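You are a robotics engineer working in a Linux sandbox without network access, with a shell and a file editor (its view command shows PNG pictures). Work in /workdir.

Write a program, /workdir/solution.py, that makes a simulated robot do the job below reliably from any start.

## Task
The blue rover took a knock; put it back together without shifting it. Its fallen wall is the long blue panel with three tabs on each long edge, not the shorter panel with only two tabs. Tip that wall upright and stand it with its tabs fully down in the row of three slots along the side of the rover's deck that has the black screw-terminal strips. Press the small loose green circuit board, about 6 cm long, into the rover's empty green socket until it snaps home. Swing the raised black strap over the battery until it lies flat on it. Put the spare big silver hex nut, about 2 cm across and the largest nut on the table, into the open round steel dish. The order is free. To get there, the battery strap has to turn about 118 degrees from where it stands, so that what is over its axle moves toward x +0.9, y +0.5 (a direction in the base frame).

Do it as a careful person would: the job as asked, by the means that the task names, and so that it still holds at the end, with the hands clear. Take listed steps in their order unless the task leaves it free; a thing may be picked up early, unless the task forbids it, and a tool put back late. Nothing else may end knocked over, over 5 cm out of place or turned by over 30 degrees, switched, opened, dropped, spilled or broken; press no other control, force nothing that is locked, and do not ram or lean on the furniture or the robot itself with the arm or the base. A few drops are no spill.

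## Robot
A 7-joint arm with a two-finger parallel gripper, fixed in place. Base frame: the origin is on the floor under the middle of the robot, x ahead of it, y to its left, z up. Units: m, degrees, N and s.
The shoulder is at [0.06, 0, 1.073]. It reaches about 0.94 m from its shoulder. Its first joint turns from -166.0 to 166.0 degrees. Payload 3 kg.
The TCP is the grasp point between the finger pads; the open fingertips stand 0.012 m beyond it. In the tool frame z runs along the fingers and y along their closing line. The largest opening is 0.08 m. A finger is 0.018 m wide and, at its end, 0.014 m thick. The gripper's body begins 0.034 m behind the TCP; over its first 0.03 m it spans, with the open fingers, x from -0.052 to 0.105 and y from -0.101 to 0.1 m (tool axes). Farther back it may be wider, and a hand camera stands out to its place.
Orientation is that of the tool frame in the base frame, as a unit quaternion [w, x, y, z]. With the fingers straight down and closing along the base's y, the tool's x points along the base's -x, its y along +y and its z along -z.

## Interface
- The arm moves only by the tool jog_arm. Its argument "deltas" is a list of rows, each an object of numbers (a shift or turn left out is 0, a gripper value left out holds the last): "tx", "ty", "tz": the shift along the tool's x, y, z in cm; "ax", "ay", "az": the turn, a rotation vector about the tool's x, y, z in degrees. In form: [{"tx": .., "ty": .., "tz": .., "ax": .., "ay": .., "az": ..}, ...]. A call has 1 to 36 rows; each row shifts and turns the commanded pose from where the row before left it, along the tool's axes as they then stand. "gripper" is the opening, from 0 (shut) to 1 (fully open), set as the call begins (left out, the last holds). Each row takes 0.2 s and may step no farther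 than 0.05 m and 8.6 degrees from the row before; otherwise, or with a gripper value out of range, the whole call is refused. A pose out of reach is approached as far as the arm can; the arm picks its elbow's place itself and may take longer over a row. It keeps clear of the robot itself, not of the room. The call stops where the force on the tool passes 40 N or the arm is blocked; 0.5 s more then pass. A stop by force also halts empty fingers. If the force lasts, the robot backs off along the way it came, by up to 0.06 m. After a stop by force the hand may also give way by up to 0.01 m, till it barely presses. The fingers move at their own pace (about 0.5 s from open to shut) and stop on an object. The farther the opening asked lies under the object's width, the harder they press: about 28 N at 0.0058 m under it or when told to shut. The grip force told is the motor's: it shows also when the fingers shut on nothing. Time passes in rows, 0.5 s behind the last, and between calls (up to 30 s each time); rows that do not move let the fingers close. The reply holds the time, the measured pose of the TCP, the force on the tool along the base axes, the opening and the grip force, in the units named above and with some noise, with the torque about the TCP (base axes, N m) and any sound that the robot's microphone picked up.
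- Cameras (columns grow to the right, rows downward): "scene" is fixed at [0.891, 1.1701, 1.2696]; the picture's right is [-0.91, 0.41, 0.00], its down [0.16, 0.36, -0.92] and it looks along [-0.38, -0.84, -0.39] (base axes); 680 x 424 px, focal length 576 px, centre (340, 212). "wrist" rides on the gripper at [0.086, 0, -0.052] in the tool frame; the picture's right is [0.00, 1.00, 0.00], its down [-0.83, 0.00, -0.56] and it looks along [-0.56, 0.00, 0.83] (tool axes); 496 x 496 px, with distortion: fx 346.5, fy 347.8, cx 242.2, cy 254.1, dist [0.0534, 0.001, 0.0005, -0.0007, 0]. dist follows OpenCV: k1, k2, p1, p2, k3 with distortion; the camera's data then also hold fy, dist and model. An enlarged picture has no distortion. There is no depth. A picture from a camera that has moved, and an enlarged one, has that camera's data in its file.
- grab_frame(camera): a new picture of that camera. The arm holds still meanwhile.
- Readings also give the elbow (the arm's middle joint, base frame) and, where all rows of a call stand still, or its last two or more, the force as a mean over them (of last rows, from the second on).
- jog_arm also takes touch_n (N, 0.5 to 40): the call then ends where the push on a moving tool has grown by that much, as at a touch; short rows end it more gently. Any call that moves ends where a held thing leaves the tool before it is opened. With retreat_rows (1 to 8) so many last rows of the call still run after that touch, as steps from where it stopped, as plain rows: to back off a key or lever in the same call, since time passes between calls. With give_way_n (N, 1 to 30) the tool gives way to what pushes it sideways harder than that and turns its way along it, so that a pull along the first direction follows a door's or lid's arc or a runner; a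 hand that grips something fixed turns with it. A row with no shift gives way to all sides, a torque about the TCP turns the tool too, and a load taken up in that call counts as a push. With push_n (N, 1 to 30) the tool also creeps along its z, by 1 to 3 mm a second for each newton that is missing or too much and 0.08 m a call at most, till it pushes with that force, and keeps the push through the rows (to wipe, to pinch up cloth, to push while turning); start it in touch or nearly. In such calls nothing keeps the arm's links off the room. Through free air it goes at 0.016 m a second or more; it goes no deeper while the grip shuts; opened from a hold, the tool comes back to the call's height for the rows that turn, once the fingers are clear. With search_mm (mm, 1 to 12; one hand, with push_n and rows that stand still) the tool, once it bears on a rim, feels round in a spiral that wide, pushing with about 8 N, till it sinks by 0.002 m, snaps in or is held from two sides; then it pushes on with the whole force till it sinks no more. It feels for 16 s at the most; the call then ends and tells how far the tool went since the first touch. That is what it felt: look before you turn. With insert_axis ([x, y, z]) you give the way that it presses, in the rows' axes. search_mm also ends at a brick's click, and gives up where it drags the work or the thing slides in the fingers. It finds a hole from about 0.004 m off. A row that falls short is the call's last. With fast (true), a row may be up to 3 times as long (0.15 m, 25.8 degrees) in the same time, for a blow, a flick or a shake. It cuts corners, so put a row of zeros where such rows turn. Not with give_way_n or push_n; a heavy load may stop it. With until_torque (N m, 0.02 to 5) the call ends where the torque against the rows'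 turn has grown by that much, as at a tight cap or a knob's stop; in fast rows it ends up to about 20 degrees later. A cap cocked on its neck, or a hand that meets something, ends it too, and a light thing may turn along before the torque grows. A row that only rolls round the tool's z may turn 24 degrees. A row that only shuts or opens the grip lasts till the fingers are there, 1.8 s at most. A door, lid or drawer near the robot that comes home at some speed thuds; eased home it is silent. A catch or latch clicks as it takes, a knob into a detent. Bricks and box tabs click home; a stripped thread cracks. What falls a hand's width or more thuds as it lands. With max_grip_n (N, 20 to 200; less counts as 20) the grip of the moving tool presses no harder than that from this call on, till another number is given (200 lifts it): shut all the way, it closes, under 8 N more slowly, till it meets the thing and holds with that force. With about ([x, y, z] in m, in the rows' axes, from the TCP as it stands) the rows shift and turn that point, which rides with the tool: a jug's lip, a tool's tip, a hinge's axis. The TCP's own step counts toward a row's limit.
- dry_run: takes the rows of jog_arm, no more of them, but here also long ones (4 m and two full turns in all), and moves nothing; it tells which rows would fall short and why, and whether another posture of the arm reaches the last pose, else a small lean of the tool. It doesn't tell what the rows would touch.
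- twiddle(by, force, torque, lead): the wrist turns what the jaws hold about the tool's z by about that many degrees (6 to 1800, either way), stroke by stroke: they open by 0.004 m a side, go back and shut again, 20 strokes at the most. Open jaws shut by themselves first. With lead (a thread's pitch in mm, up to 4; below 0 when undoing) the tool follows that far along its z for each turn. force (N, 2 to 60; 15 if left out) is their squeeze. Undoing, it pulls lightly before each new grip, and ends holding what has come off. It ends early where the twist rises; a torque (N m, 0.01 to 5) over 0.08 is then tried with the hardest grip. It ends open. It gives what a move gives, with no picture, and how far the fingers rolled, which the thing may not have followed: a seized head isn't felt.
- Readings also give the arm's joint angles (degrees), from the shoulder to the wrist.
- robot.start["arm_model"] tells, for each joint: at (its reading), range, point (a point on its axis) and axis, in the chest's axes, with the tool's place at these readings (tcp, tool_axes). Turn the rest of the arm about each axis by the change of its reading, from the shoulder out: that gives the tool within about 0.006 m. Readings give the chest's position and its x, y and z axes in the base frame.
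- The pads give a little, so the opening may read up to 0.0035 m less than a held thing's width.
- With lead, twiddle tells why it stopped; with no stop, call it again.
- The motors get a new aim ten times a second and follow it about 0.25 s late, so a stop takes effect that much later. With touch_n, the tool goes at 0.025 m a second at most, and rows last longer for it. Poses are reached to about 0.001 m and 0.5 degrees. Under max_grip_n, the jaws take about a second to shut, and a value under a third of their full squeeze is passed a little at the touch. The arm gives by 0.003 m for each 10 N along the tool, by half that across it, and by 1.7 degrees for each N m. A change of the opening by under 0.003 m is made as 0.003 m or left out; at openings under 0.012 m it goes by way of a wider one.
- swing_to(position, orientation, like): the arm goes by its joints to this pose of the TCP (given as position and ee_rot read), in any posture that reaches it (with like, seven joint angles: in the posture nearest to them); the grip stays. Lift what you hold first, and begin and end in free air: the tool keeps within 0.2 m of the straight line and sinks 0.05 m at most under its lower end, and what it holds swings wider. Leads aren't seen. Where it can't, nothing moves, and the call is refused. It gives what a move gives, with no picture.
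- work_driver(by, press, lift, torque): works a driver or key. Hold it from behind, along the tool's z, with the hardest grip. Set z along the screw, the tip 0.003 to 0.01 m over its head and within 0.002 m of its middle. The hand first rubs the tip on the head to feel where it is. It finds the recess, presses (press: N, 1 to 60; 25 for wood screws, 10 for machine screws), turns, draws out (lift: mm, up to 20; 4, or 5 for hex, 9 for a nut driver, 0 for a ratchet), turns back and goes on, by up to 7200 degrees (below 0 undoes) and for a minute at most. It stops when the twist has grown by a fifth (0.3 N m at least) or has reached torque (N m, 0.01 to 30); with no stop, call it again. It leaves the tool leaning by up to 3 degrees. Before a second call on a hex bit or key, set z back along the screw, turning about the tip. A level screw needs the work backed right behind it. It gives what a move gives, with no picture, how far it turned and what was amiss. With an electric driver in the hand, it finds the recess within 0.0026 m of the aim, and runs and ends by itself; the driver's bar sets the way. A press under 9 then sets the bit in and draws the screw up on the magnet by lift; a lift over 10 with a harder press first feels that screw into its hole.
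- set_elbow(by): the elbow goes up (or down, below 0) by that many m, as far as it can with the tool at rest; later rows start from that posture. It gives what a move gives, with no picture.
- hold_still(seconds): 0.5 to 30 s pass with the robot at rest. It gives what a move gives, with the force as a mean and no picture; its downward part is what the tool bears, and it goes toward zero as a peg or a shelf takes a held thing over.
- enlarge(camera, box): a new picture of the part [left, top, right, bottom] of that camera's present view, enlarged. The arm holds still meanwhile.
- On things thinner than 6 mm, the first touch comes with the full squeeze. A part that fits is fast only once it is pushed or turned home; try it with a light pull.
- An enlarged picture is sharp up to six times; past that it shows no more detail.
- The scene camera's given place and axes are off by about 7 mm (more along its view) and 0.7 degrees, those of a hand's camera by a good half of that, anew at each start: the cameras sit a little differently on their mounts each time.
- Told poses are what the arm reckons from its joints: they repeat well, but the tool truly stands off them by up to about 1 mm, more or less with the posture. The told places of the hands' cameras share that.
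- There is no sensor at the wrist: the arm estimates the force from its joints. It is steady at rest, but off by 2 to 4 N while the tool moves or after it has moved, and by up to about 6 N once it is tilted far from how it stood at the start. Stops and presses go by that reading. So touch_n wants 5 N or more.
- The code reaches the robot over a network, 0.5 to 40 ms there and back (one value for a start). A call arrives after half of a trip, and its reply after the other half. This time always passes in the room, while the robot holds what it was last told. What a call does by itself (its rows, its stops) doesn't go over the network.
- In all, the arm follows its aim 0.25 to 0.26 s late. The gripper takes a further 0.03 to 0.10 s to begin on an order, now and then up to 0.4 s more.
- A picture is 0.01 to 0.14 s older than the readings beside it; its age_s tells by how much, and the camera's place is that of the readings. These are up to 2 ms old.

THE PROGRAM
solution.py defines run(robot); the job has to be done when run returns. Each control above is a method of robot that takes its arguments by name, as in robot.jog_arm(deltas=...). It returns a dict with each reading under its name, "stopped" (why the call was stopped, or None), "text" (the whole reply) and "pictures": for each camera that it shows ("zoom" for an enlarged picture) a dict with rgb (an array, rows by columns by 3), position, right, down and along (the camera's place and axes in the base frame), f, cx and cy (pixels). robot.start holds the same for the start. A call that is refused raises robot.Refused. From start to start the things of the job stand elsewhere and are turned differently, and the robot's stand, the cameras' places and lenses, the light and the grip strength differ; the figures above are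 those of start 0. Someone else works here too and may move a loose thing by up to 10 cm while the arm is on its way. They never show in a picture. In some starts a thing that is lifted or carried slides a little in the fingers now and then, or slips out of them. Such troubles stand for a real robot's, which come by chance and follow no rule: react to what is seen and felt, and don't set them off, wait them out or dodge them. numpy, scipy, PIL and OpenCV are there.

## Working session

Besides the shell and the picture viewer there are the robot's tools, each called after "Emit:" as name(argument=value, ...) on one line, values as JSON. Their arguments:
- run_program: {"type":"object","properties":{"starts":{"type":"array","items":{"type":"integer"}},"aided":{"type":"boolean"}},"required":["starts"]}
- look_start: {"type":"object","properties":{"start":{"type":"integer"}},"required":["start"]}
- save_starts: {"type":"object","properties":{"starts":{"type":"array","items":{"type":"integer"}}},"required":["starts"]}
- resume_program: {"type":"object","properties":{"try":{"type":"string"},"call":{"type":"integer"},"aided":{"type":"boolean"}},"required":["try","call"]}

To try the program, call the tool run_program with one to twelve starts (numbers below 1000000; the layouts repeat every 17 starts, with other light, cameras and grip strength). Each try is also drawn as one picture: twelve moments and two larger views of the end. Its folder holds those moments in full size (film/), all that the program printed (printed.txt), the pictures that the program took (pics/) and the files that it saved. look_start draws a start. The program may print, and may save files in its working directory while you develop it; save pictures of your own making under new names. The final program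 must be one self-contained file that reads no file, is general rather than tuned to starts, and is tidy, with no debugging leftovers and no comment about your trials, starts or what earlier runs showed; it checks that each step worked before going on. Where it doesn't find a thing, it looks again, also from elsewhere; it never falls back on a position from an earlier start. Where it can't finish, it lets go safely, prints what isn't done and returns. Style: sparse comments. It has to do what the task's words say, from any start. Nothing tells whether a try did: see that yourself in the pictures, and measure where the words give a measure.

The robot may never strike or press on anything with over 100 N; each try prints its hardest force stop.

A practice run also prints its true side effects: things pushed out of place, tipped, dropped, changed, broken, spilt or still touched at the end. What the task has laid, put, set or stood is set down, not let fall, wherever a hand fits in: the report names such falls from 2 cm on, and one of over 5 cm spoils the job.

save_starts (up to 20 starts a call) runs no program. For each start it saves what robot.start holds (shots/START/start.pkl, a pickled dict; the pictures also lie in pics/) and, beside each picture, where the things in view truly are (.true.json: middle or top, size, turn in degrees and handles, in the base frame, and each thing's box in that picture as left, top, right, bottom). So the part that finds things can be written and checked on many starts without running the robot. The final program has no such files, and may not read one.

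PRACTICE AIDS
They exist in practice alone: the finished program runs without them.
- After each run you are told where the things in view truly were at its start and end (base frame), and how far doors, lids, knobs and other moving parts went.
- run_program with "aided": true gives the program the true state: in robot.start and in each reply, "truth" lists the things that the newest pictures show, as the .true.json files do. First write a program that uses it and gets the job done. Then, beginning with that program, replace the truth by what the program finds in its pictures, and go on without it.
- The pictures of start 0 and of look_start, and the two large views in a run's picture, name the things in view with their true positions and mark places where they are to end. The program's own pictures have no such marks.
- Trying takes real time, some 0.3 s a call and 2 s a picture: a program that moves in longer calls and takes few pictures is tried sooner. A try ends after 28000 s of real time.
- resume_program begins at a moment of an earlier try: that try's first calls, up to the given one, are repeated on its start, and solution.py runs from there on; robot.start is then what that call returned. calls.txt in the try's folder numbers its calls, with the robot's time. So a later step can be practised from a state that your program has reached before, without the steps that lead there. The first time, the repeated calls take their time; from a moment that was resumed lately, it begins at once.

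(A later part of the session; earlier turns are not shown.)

View /workdir/v/scene0.png

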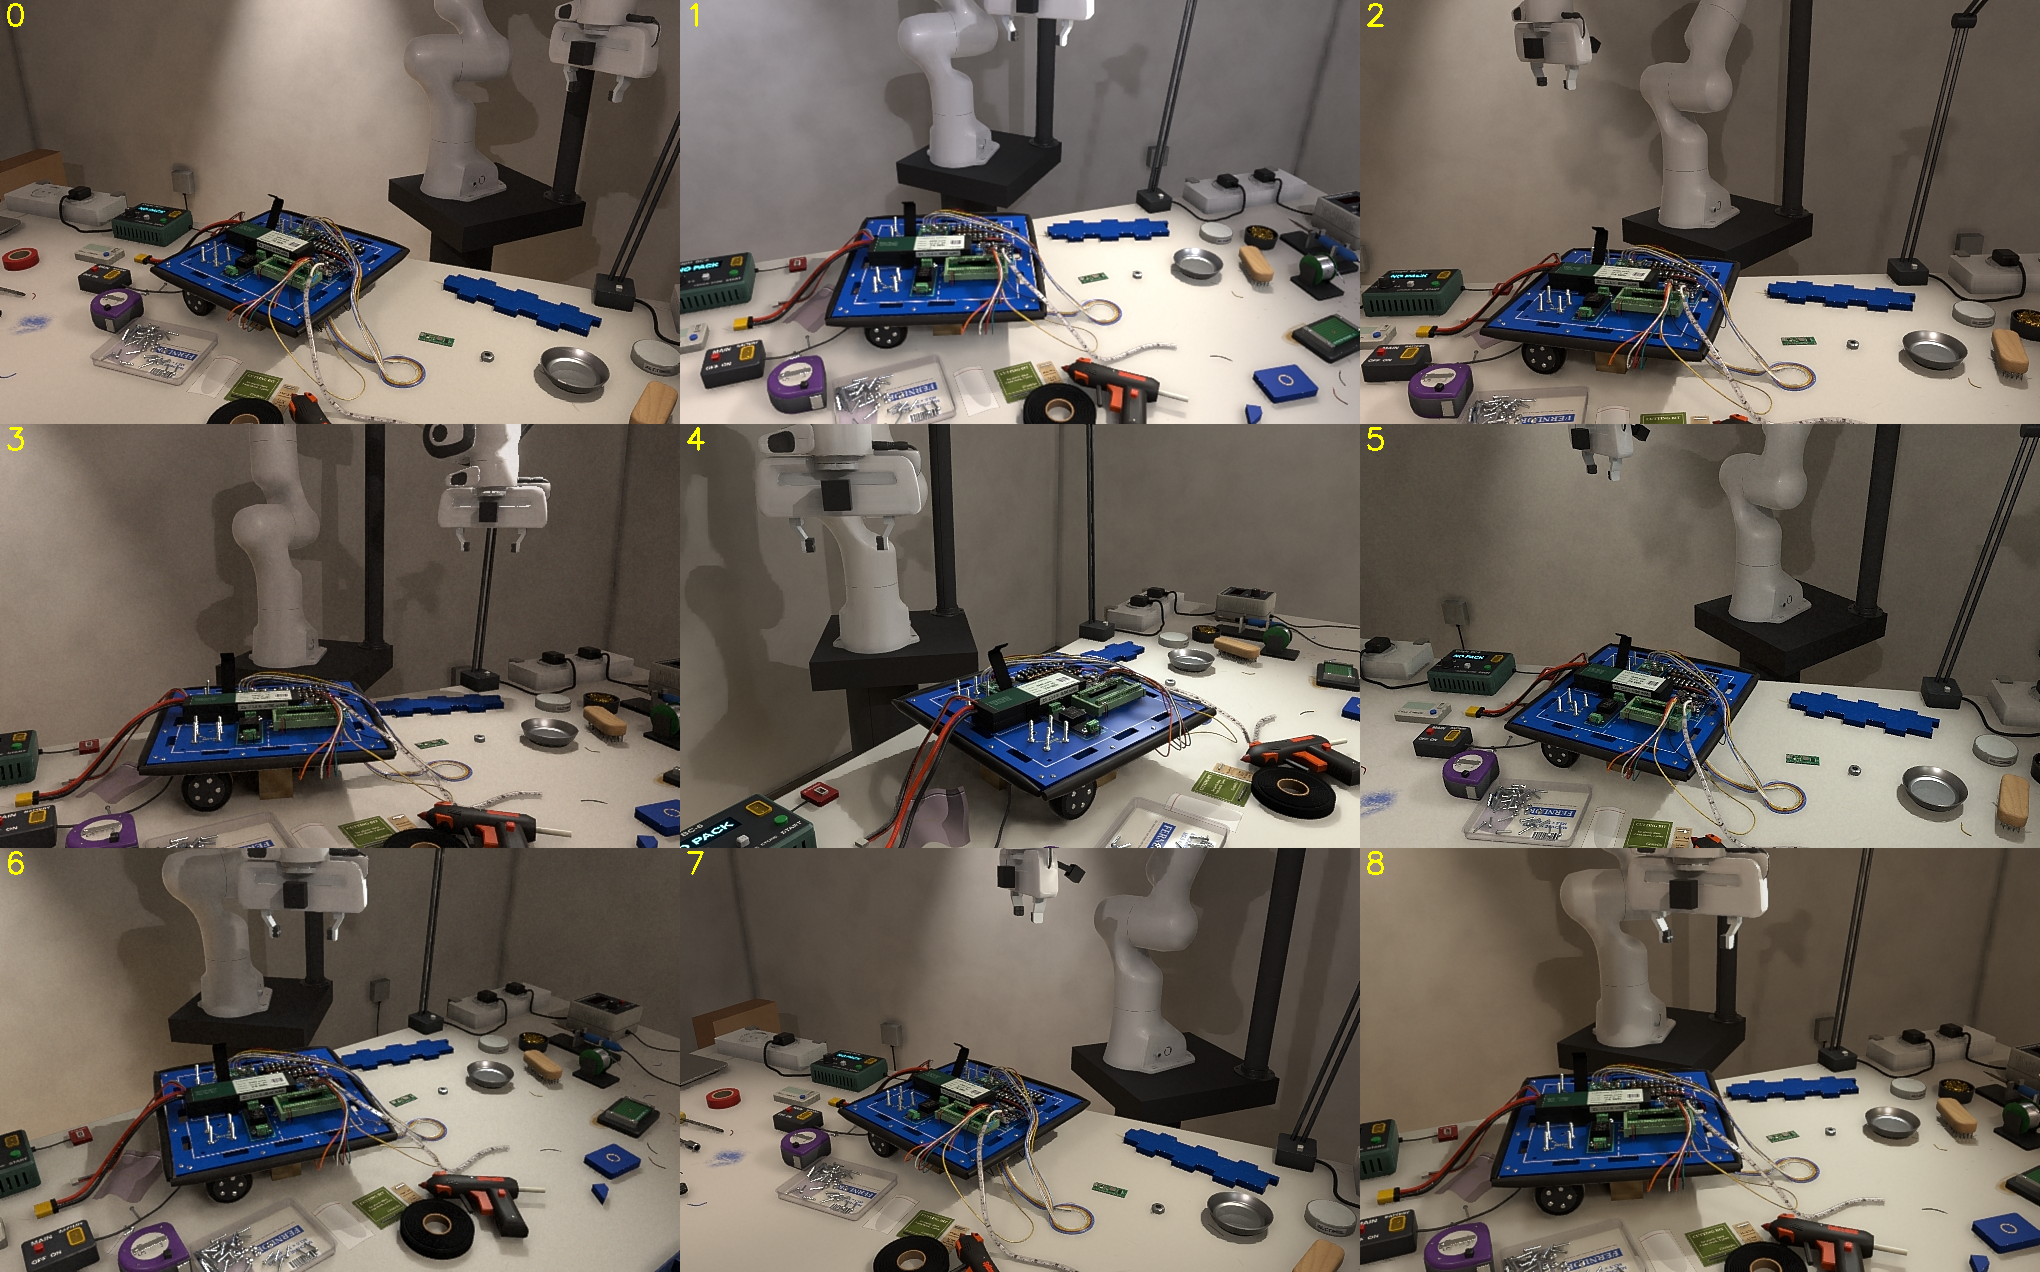

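View /workdir/v/scene9.png

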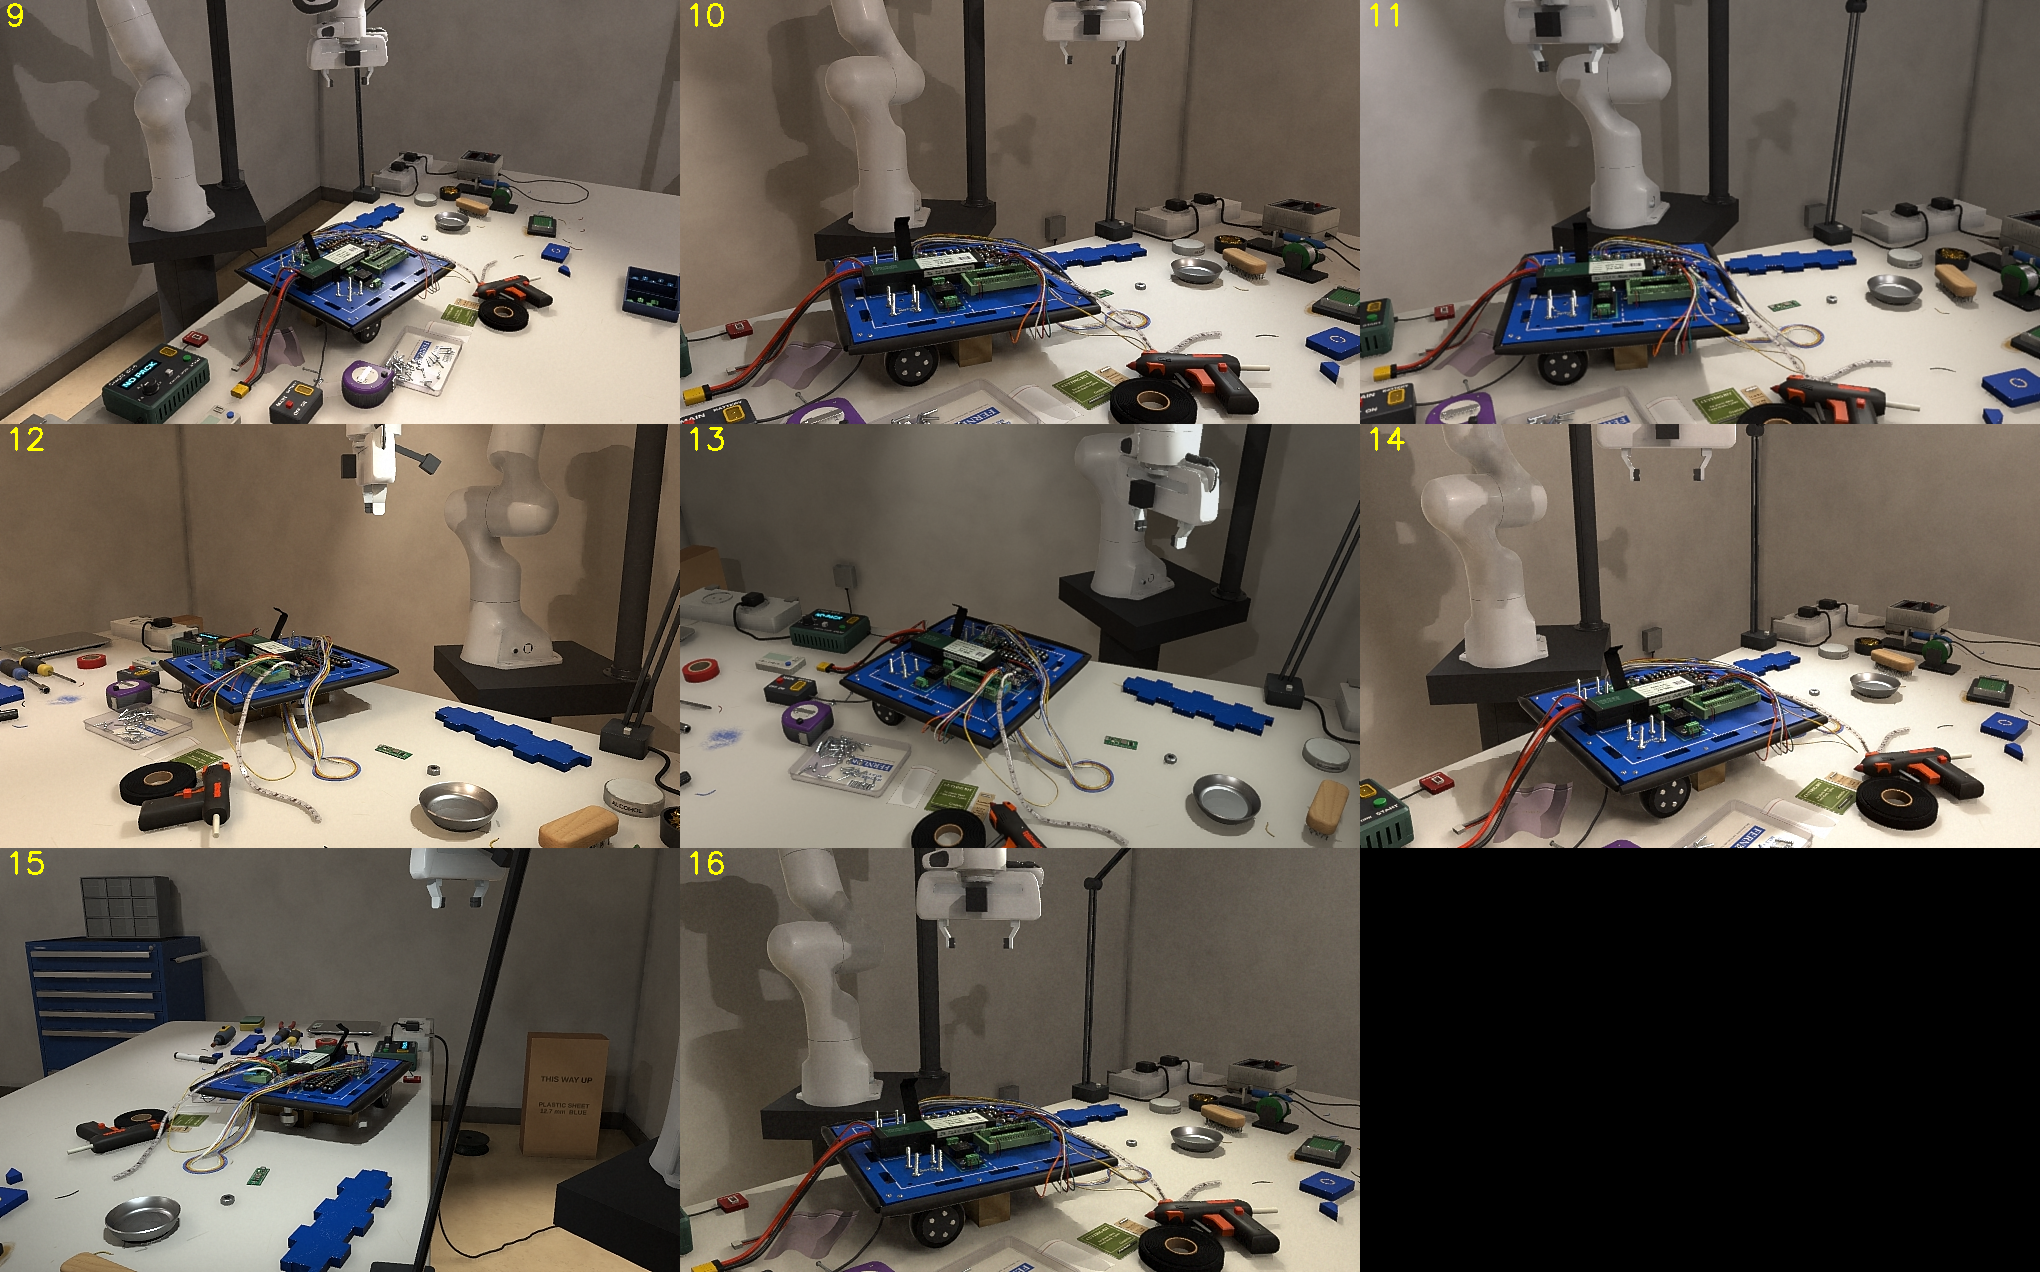

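View /workdir/v/wrist0.png

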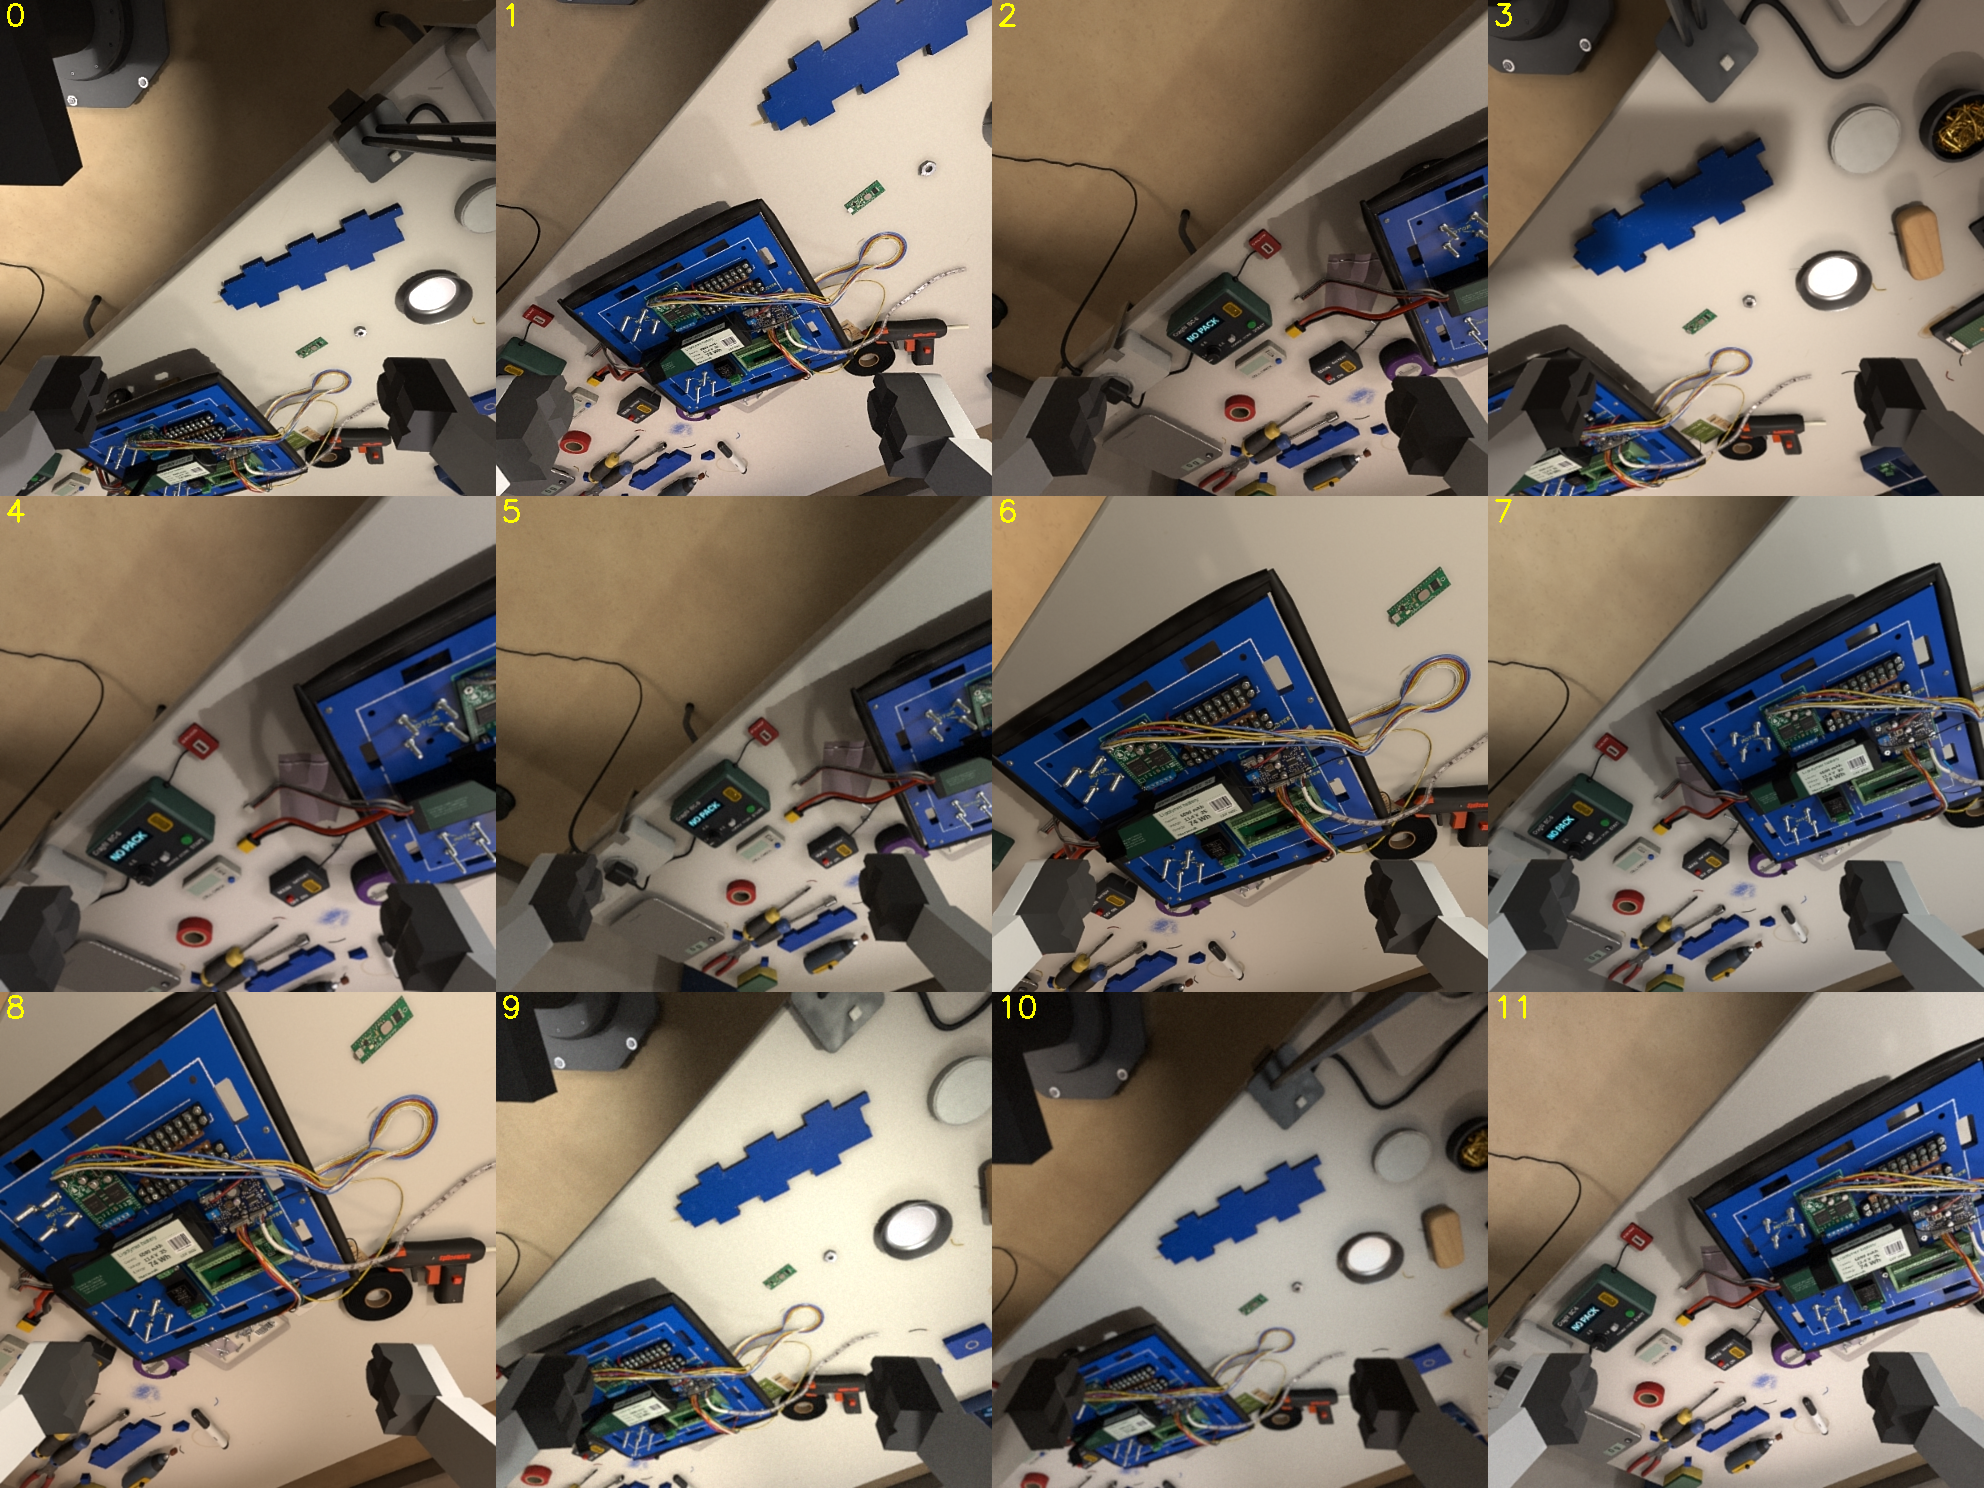

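```bash
cd /workdir; grep -A12 -E "^== (15|16)" all.txt | cut -c1-250; grep -oE "'name': '[^']+'" all.txt | sort | uniq -c
```

```text
== 15 [0.4498, 0.1352, 1.1359] [0.0, 0.0, 1.0, 0.0] [-0.0002, -0.0001, 1.073] [18.4, -26.1, 0.6, 135.6, 0.3, 70.6, 18.9] [-0.2757  0.921   1.1317] [ 0.7761 -0.5738 -0.2616] 582.5 [0.06, 0.0, 0.0]
    {'name': 'slotted wall panel', 'centre': [0.269, 0.518, 0.746], 'size': [0.262, 0.013, 0.073], 'yaw': -60.0, 'tilt': 90, 'foot_top_z': [0.74, 0.753]}
    {'name': 'far deck slots', 'top': [0.508, 0.282, 0.812], 'size': [0.27, 0.014], 'yaw': 120.0}
    {'name': 'rover chassis', 'centre': [0.574, 0.429, 0.805], 'size': [0.525, 0.344, 0.131], 'yaw': 120.0, 'tilt': 0, 'foot_top_z': [0.739, 0.87]}
    {'name': 'battery strap', 'centre': [0.61, 0.269, 0.88], 'handles': [[0.606, 0.267, 0.903]], 'moves': 'turns', 'axis': [0.5, -0.86, 0.0], 'pivot': [0.624, 0.277, 0.853], 'now': 120.0, 'shut_open': [-3.0, 170.0]}
    {'name': 'nut', 'centre': [0.403, 0.615, 0.744], 'size': [0.019, 0.016, 0.008], 'yaw': 135.0, 'tilt': 0, 'foot_top_z': [0.74, 0.748]}
    {'name': 'steel parts dish', 'centre': [0.403, 0.728, 0.752], 'size': [0.09, 0.088, 0.023], 'yaw': 135.0, 'tilt': 0, 'foot_top_z': [0.74, 0.763]}
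    {'name': 'motor nut', 'centre': [0.587, 0.214, 0.827], 'size': [0.01, 0.009, 0.003], 'yaw': 120.0, 'tilt': 0, 'foot_top_z': [0.825, 0.828]}
    {'name': 'drive wheel', 'centre': [0.555, 0.212, 0.778], 'moves': 'turns', 'axis': [-0.86, -0.5, 0.0], 'pivot': [0.565, 0.218, 0.778], 'now': 0.0, 'shut_open': [0.0, 360.0]}
    {'name': 'rover battery', 'centre': [0.636, 0.307, 0.839], 'size': [0.164, 0.046, 0.028], 'yaw': 120.0, 'tilt': 0, 'foot_top_z': [0.825, 0.853]}
    {'name': 'balance wire', 'centre': [0.693, 0.156, 0.798], 'corners': [[0.76, 0.091, 0.743], [0.76, 0.091, 0.743], [0.66, 0.23, 0.853], [0.648, 0.204, 0.859]], 'top_z': 0.859}
    {'name': 'caster nut', 'centre': [0.553, 0.397, 0.827], 'size': [0.009, 0.01, 0.003], 'yaw': 120.0, 'tilt': 0, 'foot_top_z': [0.825, 0.828]}
== 16 [0.3382, 0.3479, 1.0929] [0.0, 0.0, 1.0, 0.0] [0.0001, 0.0002, 1.0729] [51.0, -18.6, 0.3, 135.3, 0.1, 63.3, 51.3] [1.313  0.4442 1.1037] [-0.9761 -0.0333 -0.2148] 582.5 [0.06, 0.0, 0.0]
    {'name': 'slotted wall panel', 'centre': [0.198, 0.518, 0.746], 'size': [0.262, 0.013, 0.073], 'yaw': -60.0, 'tilt': 90, 'foot_top_z': [0.74, 0.753]}
    {'name': 'far deck slots', 'top': [0.438, 0.282, 0.812], 'size': [0.27, 0.014], 'yaw': 120.0}
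    {'name': 'rover chassis', 'centre': [0.504, 0.429, 0.805], 'size': [0.525, 0.344, 0.131], 'yaw': 120.0, 'tilt': 0, 'foot_top_z': [0.739, 0.87]}
    {'name': 'battery strap', 'centre': [0.54, 0.269, 0.88], 'handles': [[0.536, 0.267, 0.903]], 'moves': 'turns', 'axis': [0.5, -0.86, 0.0], 'pivot': [0.553, 0.277, 0.853], 'now': 120.0, 'shut_open': [-3.0, 170.0]}
    {'name': 'nut', 'centre': [0.332, 0.615, 0.744], 'size': [0.019, 0.016, 0.008], 'yaw': 135.0, 'tilt': 0, 'foot_top_z': [0.74, 0.748]}
    {'name': 'steel parts dish', 'centre': [0.332, 0.728, 0.752], 'size': [0.09, 0.088, 0.023], 'yaw': 135.0, 'tilt': 0, 'foot_top_z': [0.74, 0.763]}
    {'name': 'motor nut', 'centre': [0.503, 0.241, 0.827], 'size': [0.01, 0.01, 0.003], 'yaw': 120.0, 'tilt': 0, 'foot_top_z': [0.825, 0.828]}
    {'name': 'rover battery', 'centre': [0.565, 0.307, 0.839], 'size': [0.164, 0.046, 0.028], 'yaw': 120.0, 'tilt': 0, 'foot_top_z': [0.825, 0.853]}
    {'name': 'drive wheel', 'centre': [0.484, 0.212, 0.778], 'moves': 'turns', 'axis': [-0.86, -0.5, 0.0], 'pivot': [0.494, 0.218, 0.778], 'now': 0.0, 'shut_open': [0.0, 360.0]}
    {'name': 'timber stand', 'centre': [0.559, 0.321, 0.776], 'size': [0.174, 0.19, 0.072], 'yaw': 120.0, 'tilt': 0, 'foot_top_z': [0.74, 0.812]}
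    {'name': 'controller module', 'centre': [0.375, 0.544, 0.742], 'size': [0.053, 0.021, 0.005], 'yaw': 135.0, 'tilt': 0, 'foot_top_z': [0.74, 0.745]}
      4 'name': 'alcohol pad tin'
      2 'name': 'balance board lead'
      3 'name': 'balance board'
      6 'name': 'balance wire'
     17 'name': 'battery strap'
      1 'name': 'brass wool pot'
      1 'name': 'brass wool'
      5 'name': 'caster nut'
      4 'name': 'controller module'
     11 'name': 'drive wheel'
     14 'name': 'far deck slots'
     13 'name': 'motor nut'
      1 'name': 'nail brush'
     17 'name': 'nut'
     11 'name': 'rover battery'
     17 'name': 'rover chassis'
     17 'name': 'slotted wall panel'
      1 'name': 'soldering station plug'
     17 'name': 'steel parts dish'
      6 'name': 'timber stand'
      1 'name': 'wire offcut'
      4 'name': 'work lamp cord'
      3 'name': 'work lamp plug'
      5 'name': 'work lamp switch'
```

```bash
cd /workdir; cat > base.py <<'EOF'
import numpy as np, cv2, pickle
from scipy.spatial.transform import Rotation as Rot

def rotm(q):
    return Rot.from_quat([q[1], q[2], q[3], q[0]]).as_matrix()

def quat(R):
    x, y, z, w = Rot.from_matrix(R).as_quat()
    return [float(w), float(x), float(y), float(z)]

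def hand(yaw, lean=0.0):
    """yaw: direction (deg) in which the camera looks; lean>0 tips the camera toward straight down."""
    return (Rot.from_euler('z', yaw, degrees=True) * Rot.from_euler('y', 180 + lean, degrees=True)).as_matrix()

CAM = np.array([0.086, 0, -0.052])

class Arm:
    def __init__(s, robot):
        s.r = robot; s.last = robot.start; s.n = 0; s.log = []
    @property
    def p(s): return np.array(s.last['position'], float)
    @property
    def R(s): return rotm(s.last['ee_rot'])
    def rows(s, way, step=0.04, turn=7.0, start=None):
        p, R = start or (s.p, s.R)
        out = []
        for p1, R1 in way:
            p1 = np.array(p1, float)
            rv = Rot.from_matrix(R.T @ R1).as_rotvec()
            n = max(1, int(np.ceil(max(np.linalg.norm(p1 - p) / step, np.degrees(np.linalg.norm(rv)) / turn))))
            d = (p1 - p) / n
            for i in range(n):
                t = R.T @ d * 100; a = np.degrees(rv / n)
                out.append(dict(tx=float(t[0]), ty=float(t[1]), tz=float(t[2]), ax=float(a[0]), ay=float(a[1]), az=float(a[2])))
                R = R @ Rot.from_rotvec(rv / n).as_matrix()
            p = p1
        return out
    def jog(s, rows, **k):
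        for i in range(0, len(rows), 36):
            s.last = s.r.jog_arm(deltas=rows[i:i + 36], **k)
            if s.last['stopped']: break
        return s.last
    def go(s, p, R=None, step=0.04, turn=7.0, **k):
        R = s.R if R is None else R
        s.jog(s.rows([(p, R)], step, turn), **k)
        e = np.array(p) - s.p
        print('go', np.round(p, 4), 'err mm', np.round(e * 1000, 1), 'deg', round(np.degrees(np.linalg.norm(Rot.from_matrix(s.R.T @ R).as_rotvec())), 2), 'F', s.last['ft_force'], 'w', s.last['width'], s.last['grasp_force'], s.last['stopped'], s.last['joint angles'])
        return s.last
    def grip(s, w, **k):
        s.last = s.r.jog_arm(deltas=[{'gripper': float(np.clip(w / 0.08, 0, 1))}], **k)
        print('grip', w, s.last['width'], s.last['grasp_force'], s.last['ft_force'])
    def cam_to(s, target, dist, yaw, lean=34.2):
        R = hand(yaw, lean)
        along = R @ np.array([-0.5626, 0, 0.8267])
        c = np.array(target) - dist * along
        return s.go(c - R @ CAM, R)
    def shot(s, name, box=None, cam='wrist'):
        r = s.r.grab_frame(camera=cam) if box is None else s.r.enlarge(camera=cam, box=box)
        pic = r['pictures']['zoom' if box is not None else cam]
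        pic = dict(pic); pic['tcp'] = s.p; pic['R'] = s.R
        pickle.dump(pic, open(name + '.pkl', 'wb'))
        cv2.imwrite(name + '.png', pic['rgb'][..., ::-1])
        return pic, r
EOF
cat > e1.py <<'EOF'
def run(robot):
    a = Arm(robot)
    a.go([0.35, 0.40, 1.1])
    print(a.last['text']); print(a.last.keys())
    a.cam_to([0.32, 0.56, 0.74], 0.42, 30)
    p, r = a.shot('loose')
    print(r['text'], r.keys())
    p, r = a.shot('loose_z', [0, 0, 496, 496])
    print(r['text'], {k: (v.shape if k == 'rgb' else v) for k, v in p.items()})
    a.cam_to([0.62, 0.32, 0.825], 0.36, 30)
    a.shot('rover')
    a.shot('rover_z', [0, 0, 496, 496])
    for i, b in enumerate(([40, 40, 260, 260], [236, 40, 456, 260], [40, 200, 260, 420], [236, 200, 456, 420])):
        a.shot(f'rover_z{i}', b)
    a.cam_to([0.446, 0.544, 0.742], 0.2, 45)
    a.shot('board'); a.shot('board_z', [170, 180, 320, 330])
    a.cam_to([0.269, 0.518, 0.746], 0.26, 30)
    a.shot('panel'); a.shot('panel_z', [0, 100, 496, 400])
    a.shot('scene_z', [150, 170, 430, 345], 'scene')
EOF
cat base.py e1.py > solution.py
```

```text
(no output)
```

Emit:
run_program(starts=[0], aided=true)

```text
start 0: the program ran to its end; ended at 12 s after 18 calls; force stops 0; side effects: none; picture: runs/002_start0/film.png
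truly, at the start (base frame, m): slotted wall panel middle [0.269, 0.518, 0.746], turned -60.0 degrees; far deck slots top [0.508, 0.282, 0.812], turned 120.0 degrees; rover chassis middle [0.574, 0.429, 0.805], turned 120.0 degrees; battery strap middle [0.61, 0.269, 0.88], turned to 120.0 degrees (shut -3.0, open 170.0); nut middle [0.403, 0.615, 0.744], turned 135.0 degrees; steel parts dish middle [0.322, 0.7, 0.752], turned -138.0 degrees; work lamp switch middle [0.113, 0.585, 0.774], slid to 0.008 (shut 0.0, open 0.008); work lamp cord middle [0.077, 0.701, 0.754]
truly, at the end (base frame, m): slotted wall panel middle [0.269, 0.518, 0.746], turned -60.0 degrees; rover chassis middle [0.574, 0.429, 0.805], turned 120.0 degrees; battery strap middle [0.61, 0.269, 0.88], turned to 120.0 degrees (shut -3.0, open 170.0); nut middle [0.403, 0.615, 0.744], turned 135.0 degrees; steel parts dish middle [0.322, 0.7, 0.752], turned -138.0 degrees; controller module middle [0.446, 0.544, 0.742], turned 135.0 degrees; work lamp switch middle [0.113, 0.585, 0.774], slid to 0.008 (shut 0.0, open 0.008); alcohol pad tin middle [0.184, 0.721, 0.749], turned 135.0 degrees; nail brush middle [0.297, 0.806, 0.757], turned -155.0 degrees; work lamp cord middle [0.077, 0.701, 0.754]; timber stand middle [0.63, 0.321, 0.776], turned 120.0 degrees; motor nut middle [0.573, 0.241, 0.827], turned 120.0 degrees; rover battery middle [0.636, 0.307, 0.839], turned 120.0 degrees; motor nut middle [0.587, 0.214, 0.827], turned 120.0 degrees; mandrel card middle [0.713, 0.582, 0.742], turned 136.0 degrees
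truly, parts that move: battery strap turns from -3 (shut) to 170 (open) degrees: 120 at the start, 120 to 120 on the way, 120 at the end; work lamp switch slides from 0 (shut) to 8 (open) mm: 8 at the start, 8 to 8 on the way, 8 at the end; drive wheel turns from 0 (shut) to 360 (open) degrees: 0 at the start, 0 to 0 on the way, 0 at the end; brass wool slides from 0 (shut) to 11 (open) mm: -0 at the start, -0 to -0 on the way, -0 at the end; test button slides from 0 (shut) to 1 (open) mm: -0 at the start, -0 to -0 on the way, -0 at the end; light switch slides from 0 (shut) to 3 (open) mm: 0 at the start, 0 to 0 on the way, 0 at the end
go [0.35 0.4  1.1 ] err mm [ 0.6 -0.6  0.2] deg 0.0 F [-0.1, 0.0, -0.7] w 0.0799 0.2 None [51.3, -10.4, 2.8, 126.0, 0.5, 64.4, 53.8]
clock: 2.7
position: [0.3494, 0.4006, 1.0998]
ee_rot: [0.0, 0.0, 1.0, 0.0]
ft_force: [-0.1, 0.0, -0.7]
ft_torque: [0.08, -0.07, 0.06]
width: 0.0799
grasp_force: 0.2
joint angles: [51.3, -10.4, 2.8, 126.0, 0.5, 64.4, 53.8]
elbow: [0.0719, 0.0209, 1.3991]
joints allow a turn about the tool's z of: [60.0, -270.0]
chest position: [-0.0, 0.0001, 1.0729]
chest axes: [[1.0, 0.0, 0.0], [0.0, 1.0, 0.0], [0.0, 0.0, 1.0]]
dict_keys(['stopped', 'text', 'clock', 'position', 'ee_rot', 'ft_force', 'ft_torque', 'width', 'grasp_force', 'joint angles', 'elbow', "joints allow a turn about the tool's z of", 'chest position', 'chest axes', 'truth', 'pictures'])
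go [0.3561 0.5808 1.0686] err mm [0.7 0.3 0.2] deg 0.25 F [0.4, 1.3, -0.3] w 0.0799 0.1 None [54.4, 46.8, 6.0, 47.9, 13.1, 115.3, 32.2]
taken dict_keys(['stopped', 'text', 'taken', 'truth', 'pictures'])
1.03 times; it has an f, cx and cy of its own {'position': array([0.3191, 0.5577, 1.1598]), 'right': array([-0.4995,  0.8663, -0.002 ]), 'down': array([8.663e-01, 4.995e-01, 2.000e-04]), 'along': array([ 0.0011, -0.0016, -1.    ]), 'f': 355.6, 'cx': 242.0, 'cy': 253.9, 'age_s': 0.039, 'rgb': (496, 496, 3), 'tcp': array([0.3554, 0.5805, 1.0684]), 'R': array([[-0.71560225, -0.50029843, -0.4874576 ],
       [-0.41140038,  0.86584714, -0.28470768],
       [ 0.56450257, -0.00319721, -0.82542512]])}
go [0.6561 0.3408 1.0936] err mm [ 128.9 -100.1   11.7] deg 0.28 F [-1.1, 0.3, 1.2] w 0.0799 0.0 None [39.8, 56.2, 3.0, 28.1, 5.8, 129.0, 14.6]
go [0.4755 0.5735 0.8506] err mm [ -25.2   68.5 -115.1] deg 7.59 F [0.6, 0.5, 0.7] w 0.0799 0.0 None [45.1, 65.0, 5.8, 29.3, 1.5, 119.0, 12.0]
go [0.3051 0.5389 0.9146] err mm [ 0.7  0.5 -0.6] deg 0.47 F [-0.3, 2.6, 0.9] w 0.0799 0.0 None [49.6, 36.4, 13.2, 89.1, 9.5, 85.1, 28.7]
```

```bash
cd /workdir; ls runs/002_start0 runs/002_start0/*/; cat runs/002_start0/calls.txt | cut -c1-300
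```

```text
runs/002_start0:
board.pkl
board.png
board_z.pkl
board_z.png
calls.txt
film
film.png
loose.pkl
loose.png
loose_z.pkl
loose_z.png
panel.pkl
panel.png
panel_z.pkl
panel_z.png
pics
printed.txt
rover.pkl
rover.png
rover_z.pkl
rover_z.png
rover_z0.pkl
rover_z0.png
rover_z1.pkl
rover_z1.png
rover_z2.pkl
rover_z2.png
rover_z3.pkl
rover_z3.png
scene_z.pkl
scene_z.png
solution.py

runs/002_start0/film/:
00_0s.png
01_0s.png
02_5s.png
03_5s.png
04_5s.png
05_5s.png
06_12s.png
07_12s.png
08_12s.png
09_12s.png
10_12s.png
11_12s.png

runs/002_start0/pics/:
000_scene.json
000_scene.png
000_wrist.json
000_wrist.png
003_wrist.json
003_wrist.png
004_zoom.json
004_zoom.png
007_wrist.json
007_wrist.png
008_zoom.json
008_zoom.png
009_zoom.json
009_zoom.png
010_zoom.json
010_zoom.png
011_zoom.json
011_zoom.png
012_zoom.json
012_zoom.png
014_wrist.json
014_wrist.png
015_zoom.json
015_zoom.png
018_wrist.json
018_wrist.png
019_zoom.json
019_zoom.png
020_zoom.json
020_zoom.png
1 2.7 s jog_arm
2 4.9 s jog_arm
3 5.0 s grab_frame
4 5.0 s enlarge
5 6.9 s jog_arm
6 6.9 s grab_frame
7 7.0 s enlarge
8 7.0 s enlarge
9 7.1 s enlarge
10 7.2 s enlarge
11 7.2 s enlarge
12 9.4 s jog_arm
13 9.5 s grab_frame
14 9.5 s enlarge
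15 11.6 s jog_arm
16 11.7 s grab_frame
17 11.7 s enlarge
18 11.8 s enlarge
```

View /workdir/runs/002_start0/film.png

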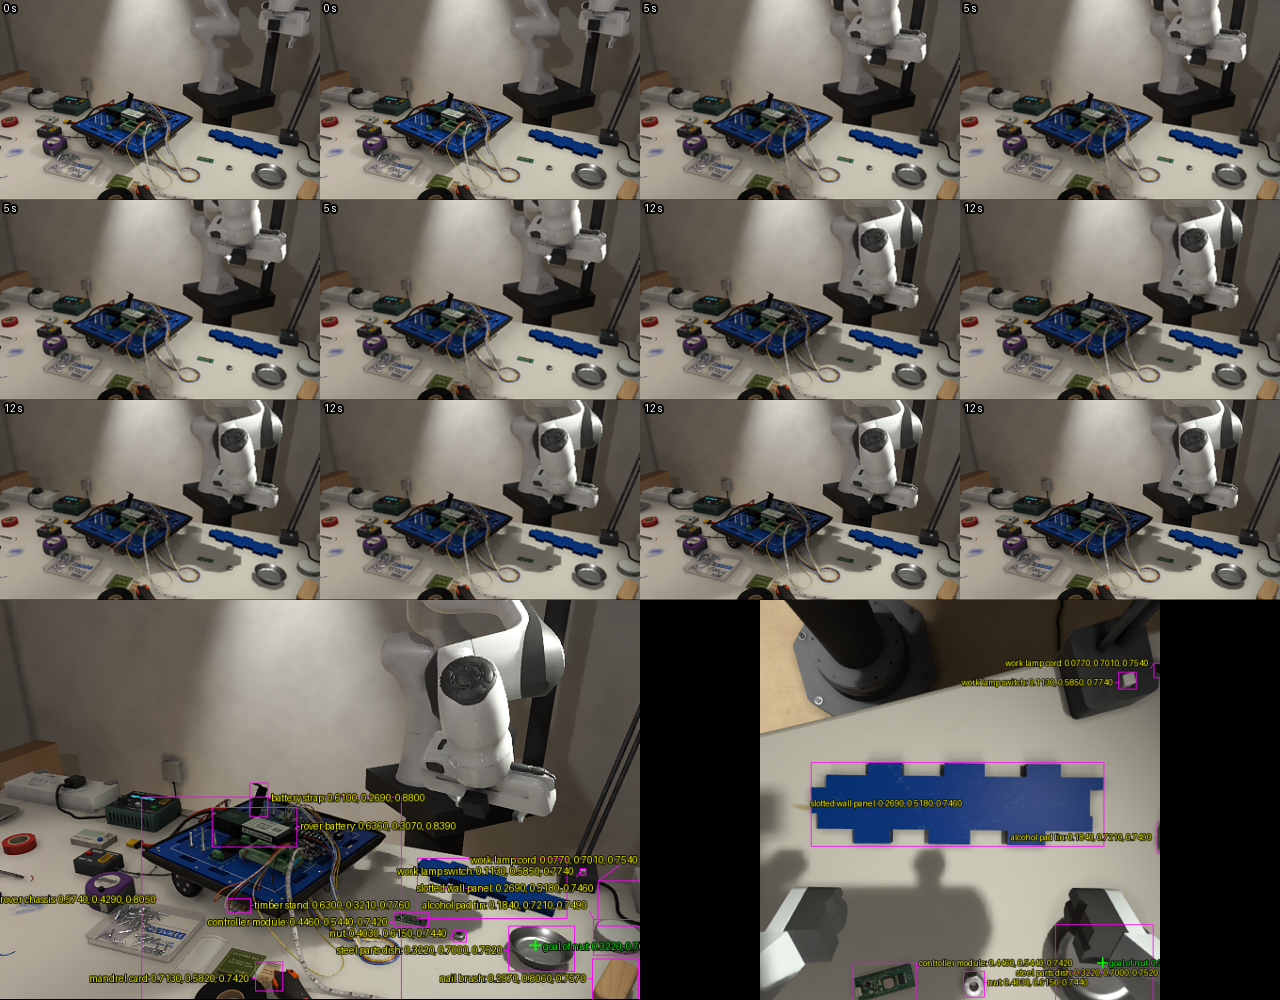

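```bash
cd /workdir; cat > mont.py <<'EOF'
import sys, cv2, numpy as np
out, cols, files = sys.argv[1], int(sys.argv[2]), sys.argv[3:]
ims = [cv2.imread(f) for f in files]
h = max(i.shape[0] for i in ims); w = max(i.shape[1] for i in ims)
g = []
for f, i in zip(files, ims):
    c = np.zeros((h, w, 3), np.uint8); c[:i.shape[0], :i.shape[1]] = i
    cv2.putText(c, f.split('/')[-1][:-4], (4, 14), 0, 0.45, (0, 255, 255), 1); g.append(c)
while len(g) % cols: g.append(np.zeros_like(g[0]))
cv2.imwrite(out, np.vstack([np.hstack(g[i:i + cols]) for i in range(0, len(g), cols)]))
print([i.shape for i in ims])
EOF
cd runs/002_start0; python3 ../../mont.py ../../v/m.png 3 loose.png rover.png rover_z2.png board.png panel_z.png scene_z.png
```

```text
[(496, 496, 3), (496, 496, 3), (496, 496, 3), (496, 496, 3), (496, 496, 3), (424, 680, 3)]
```

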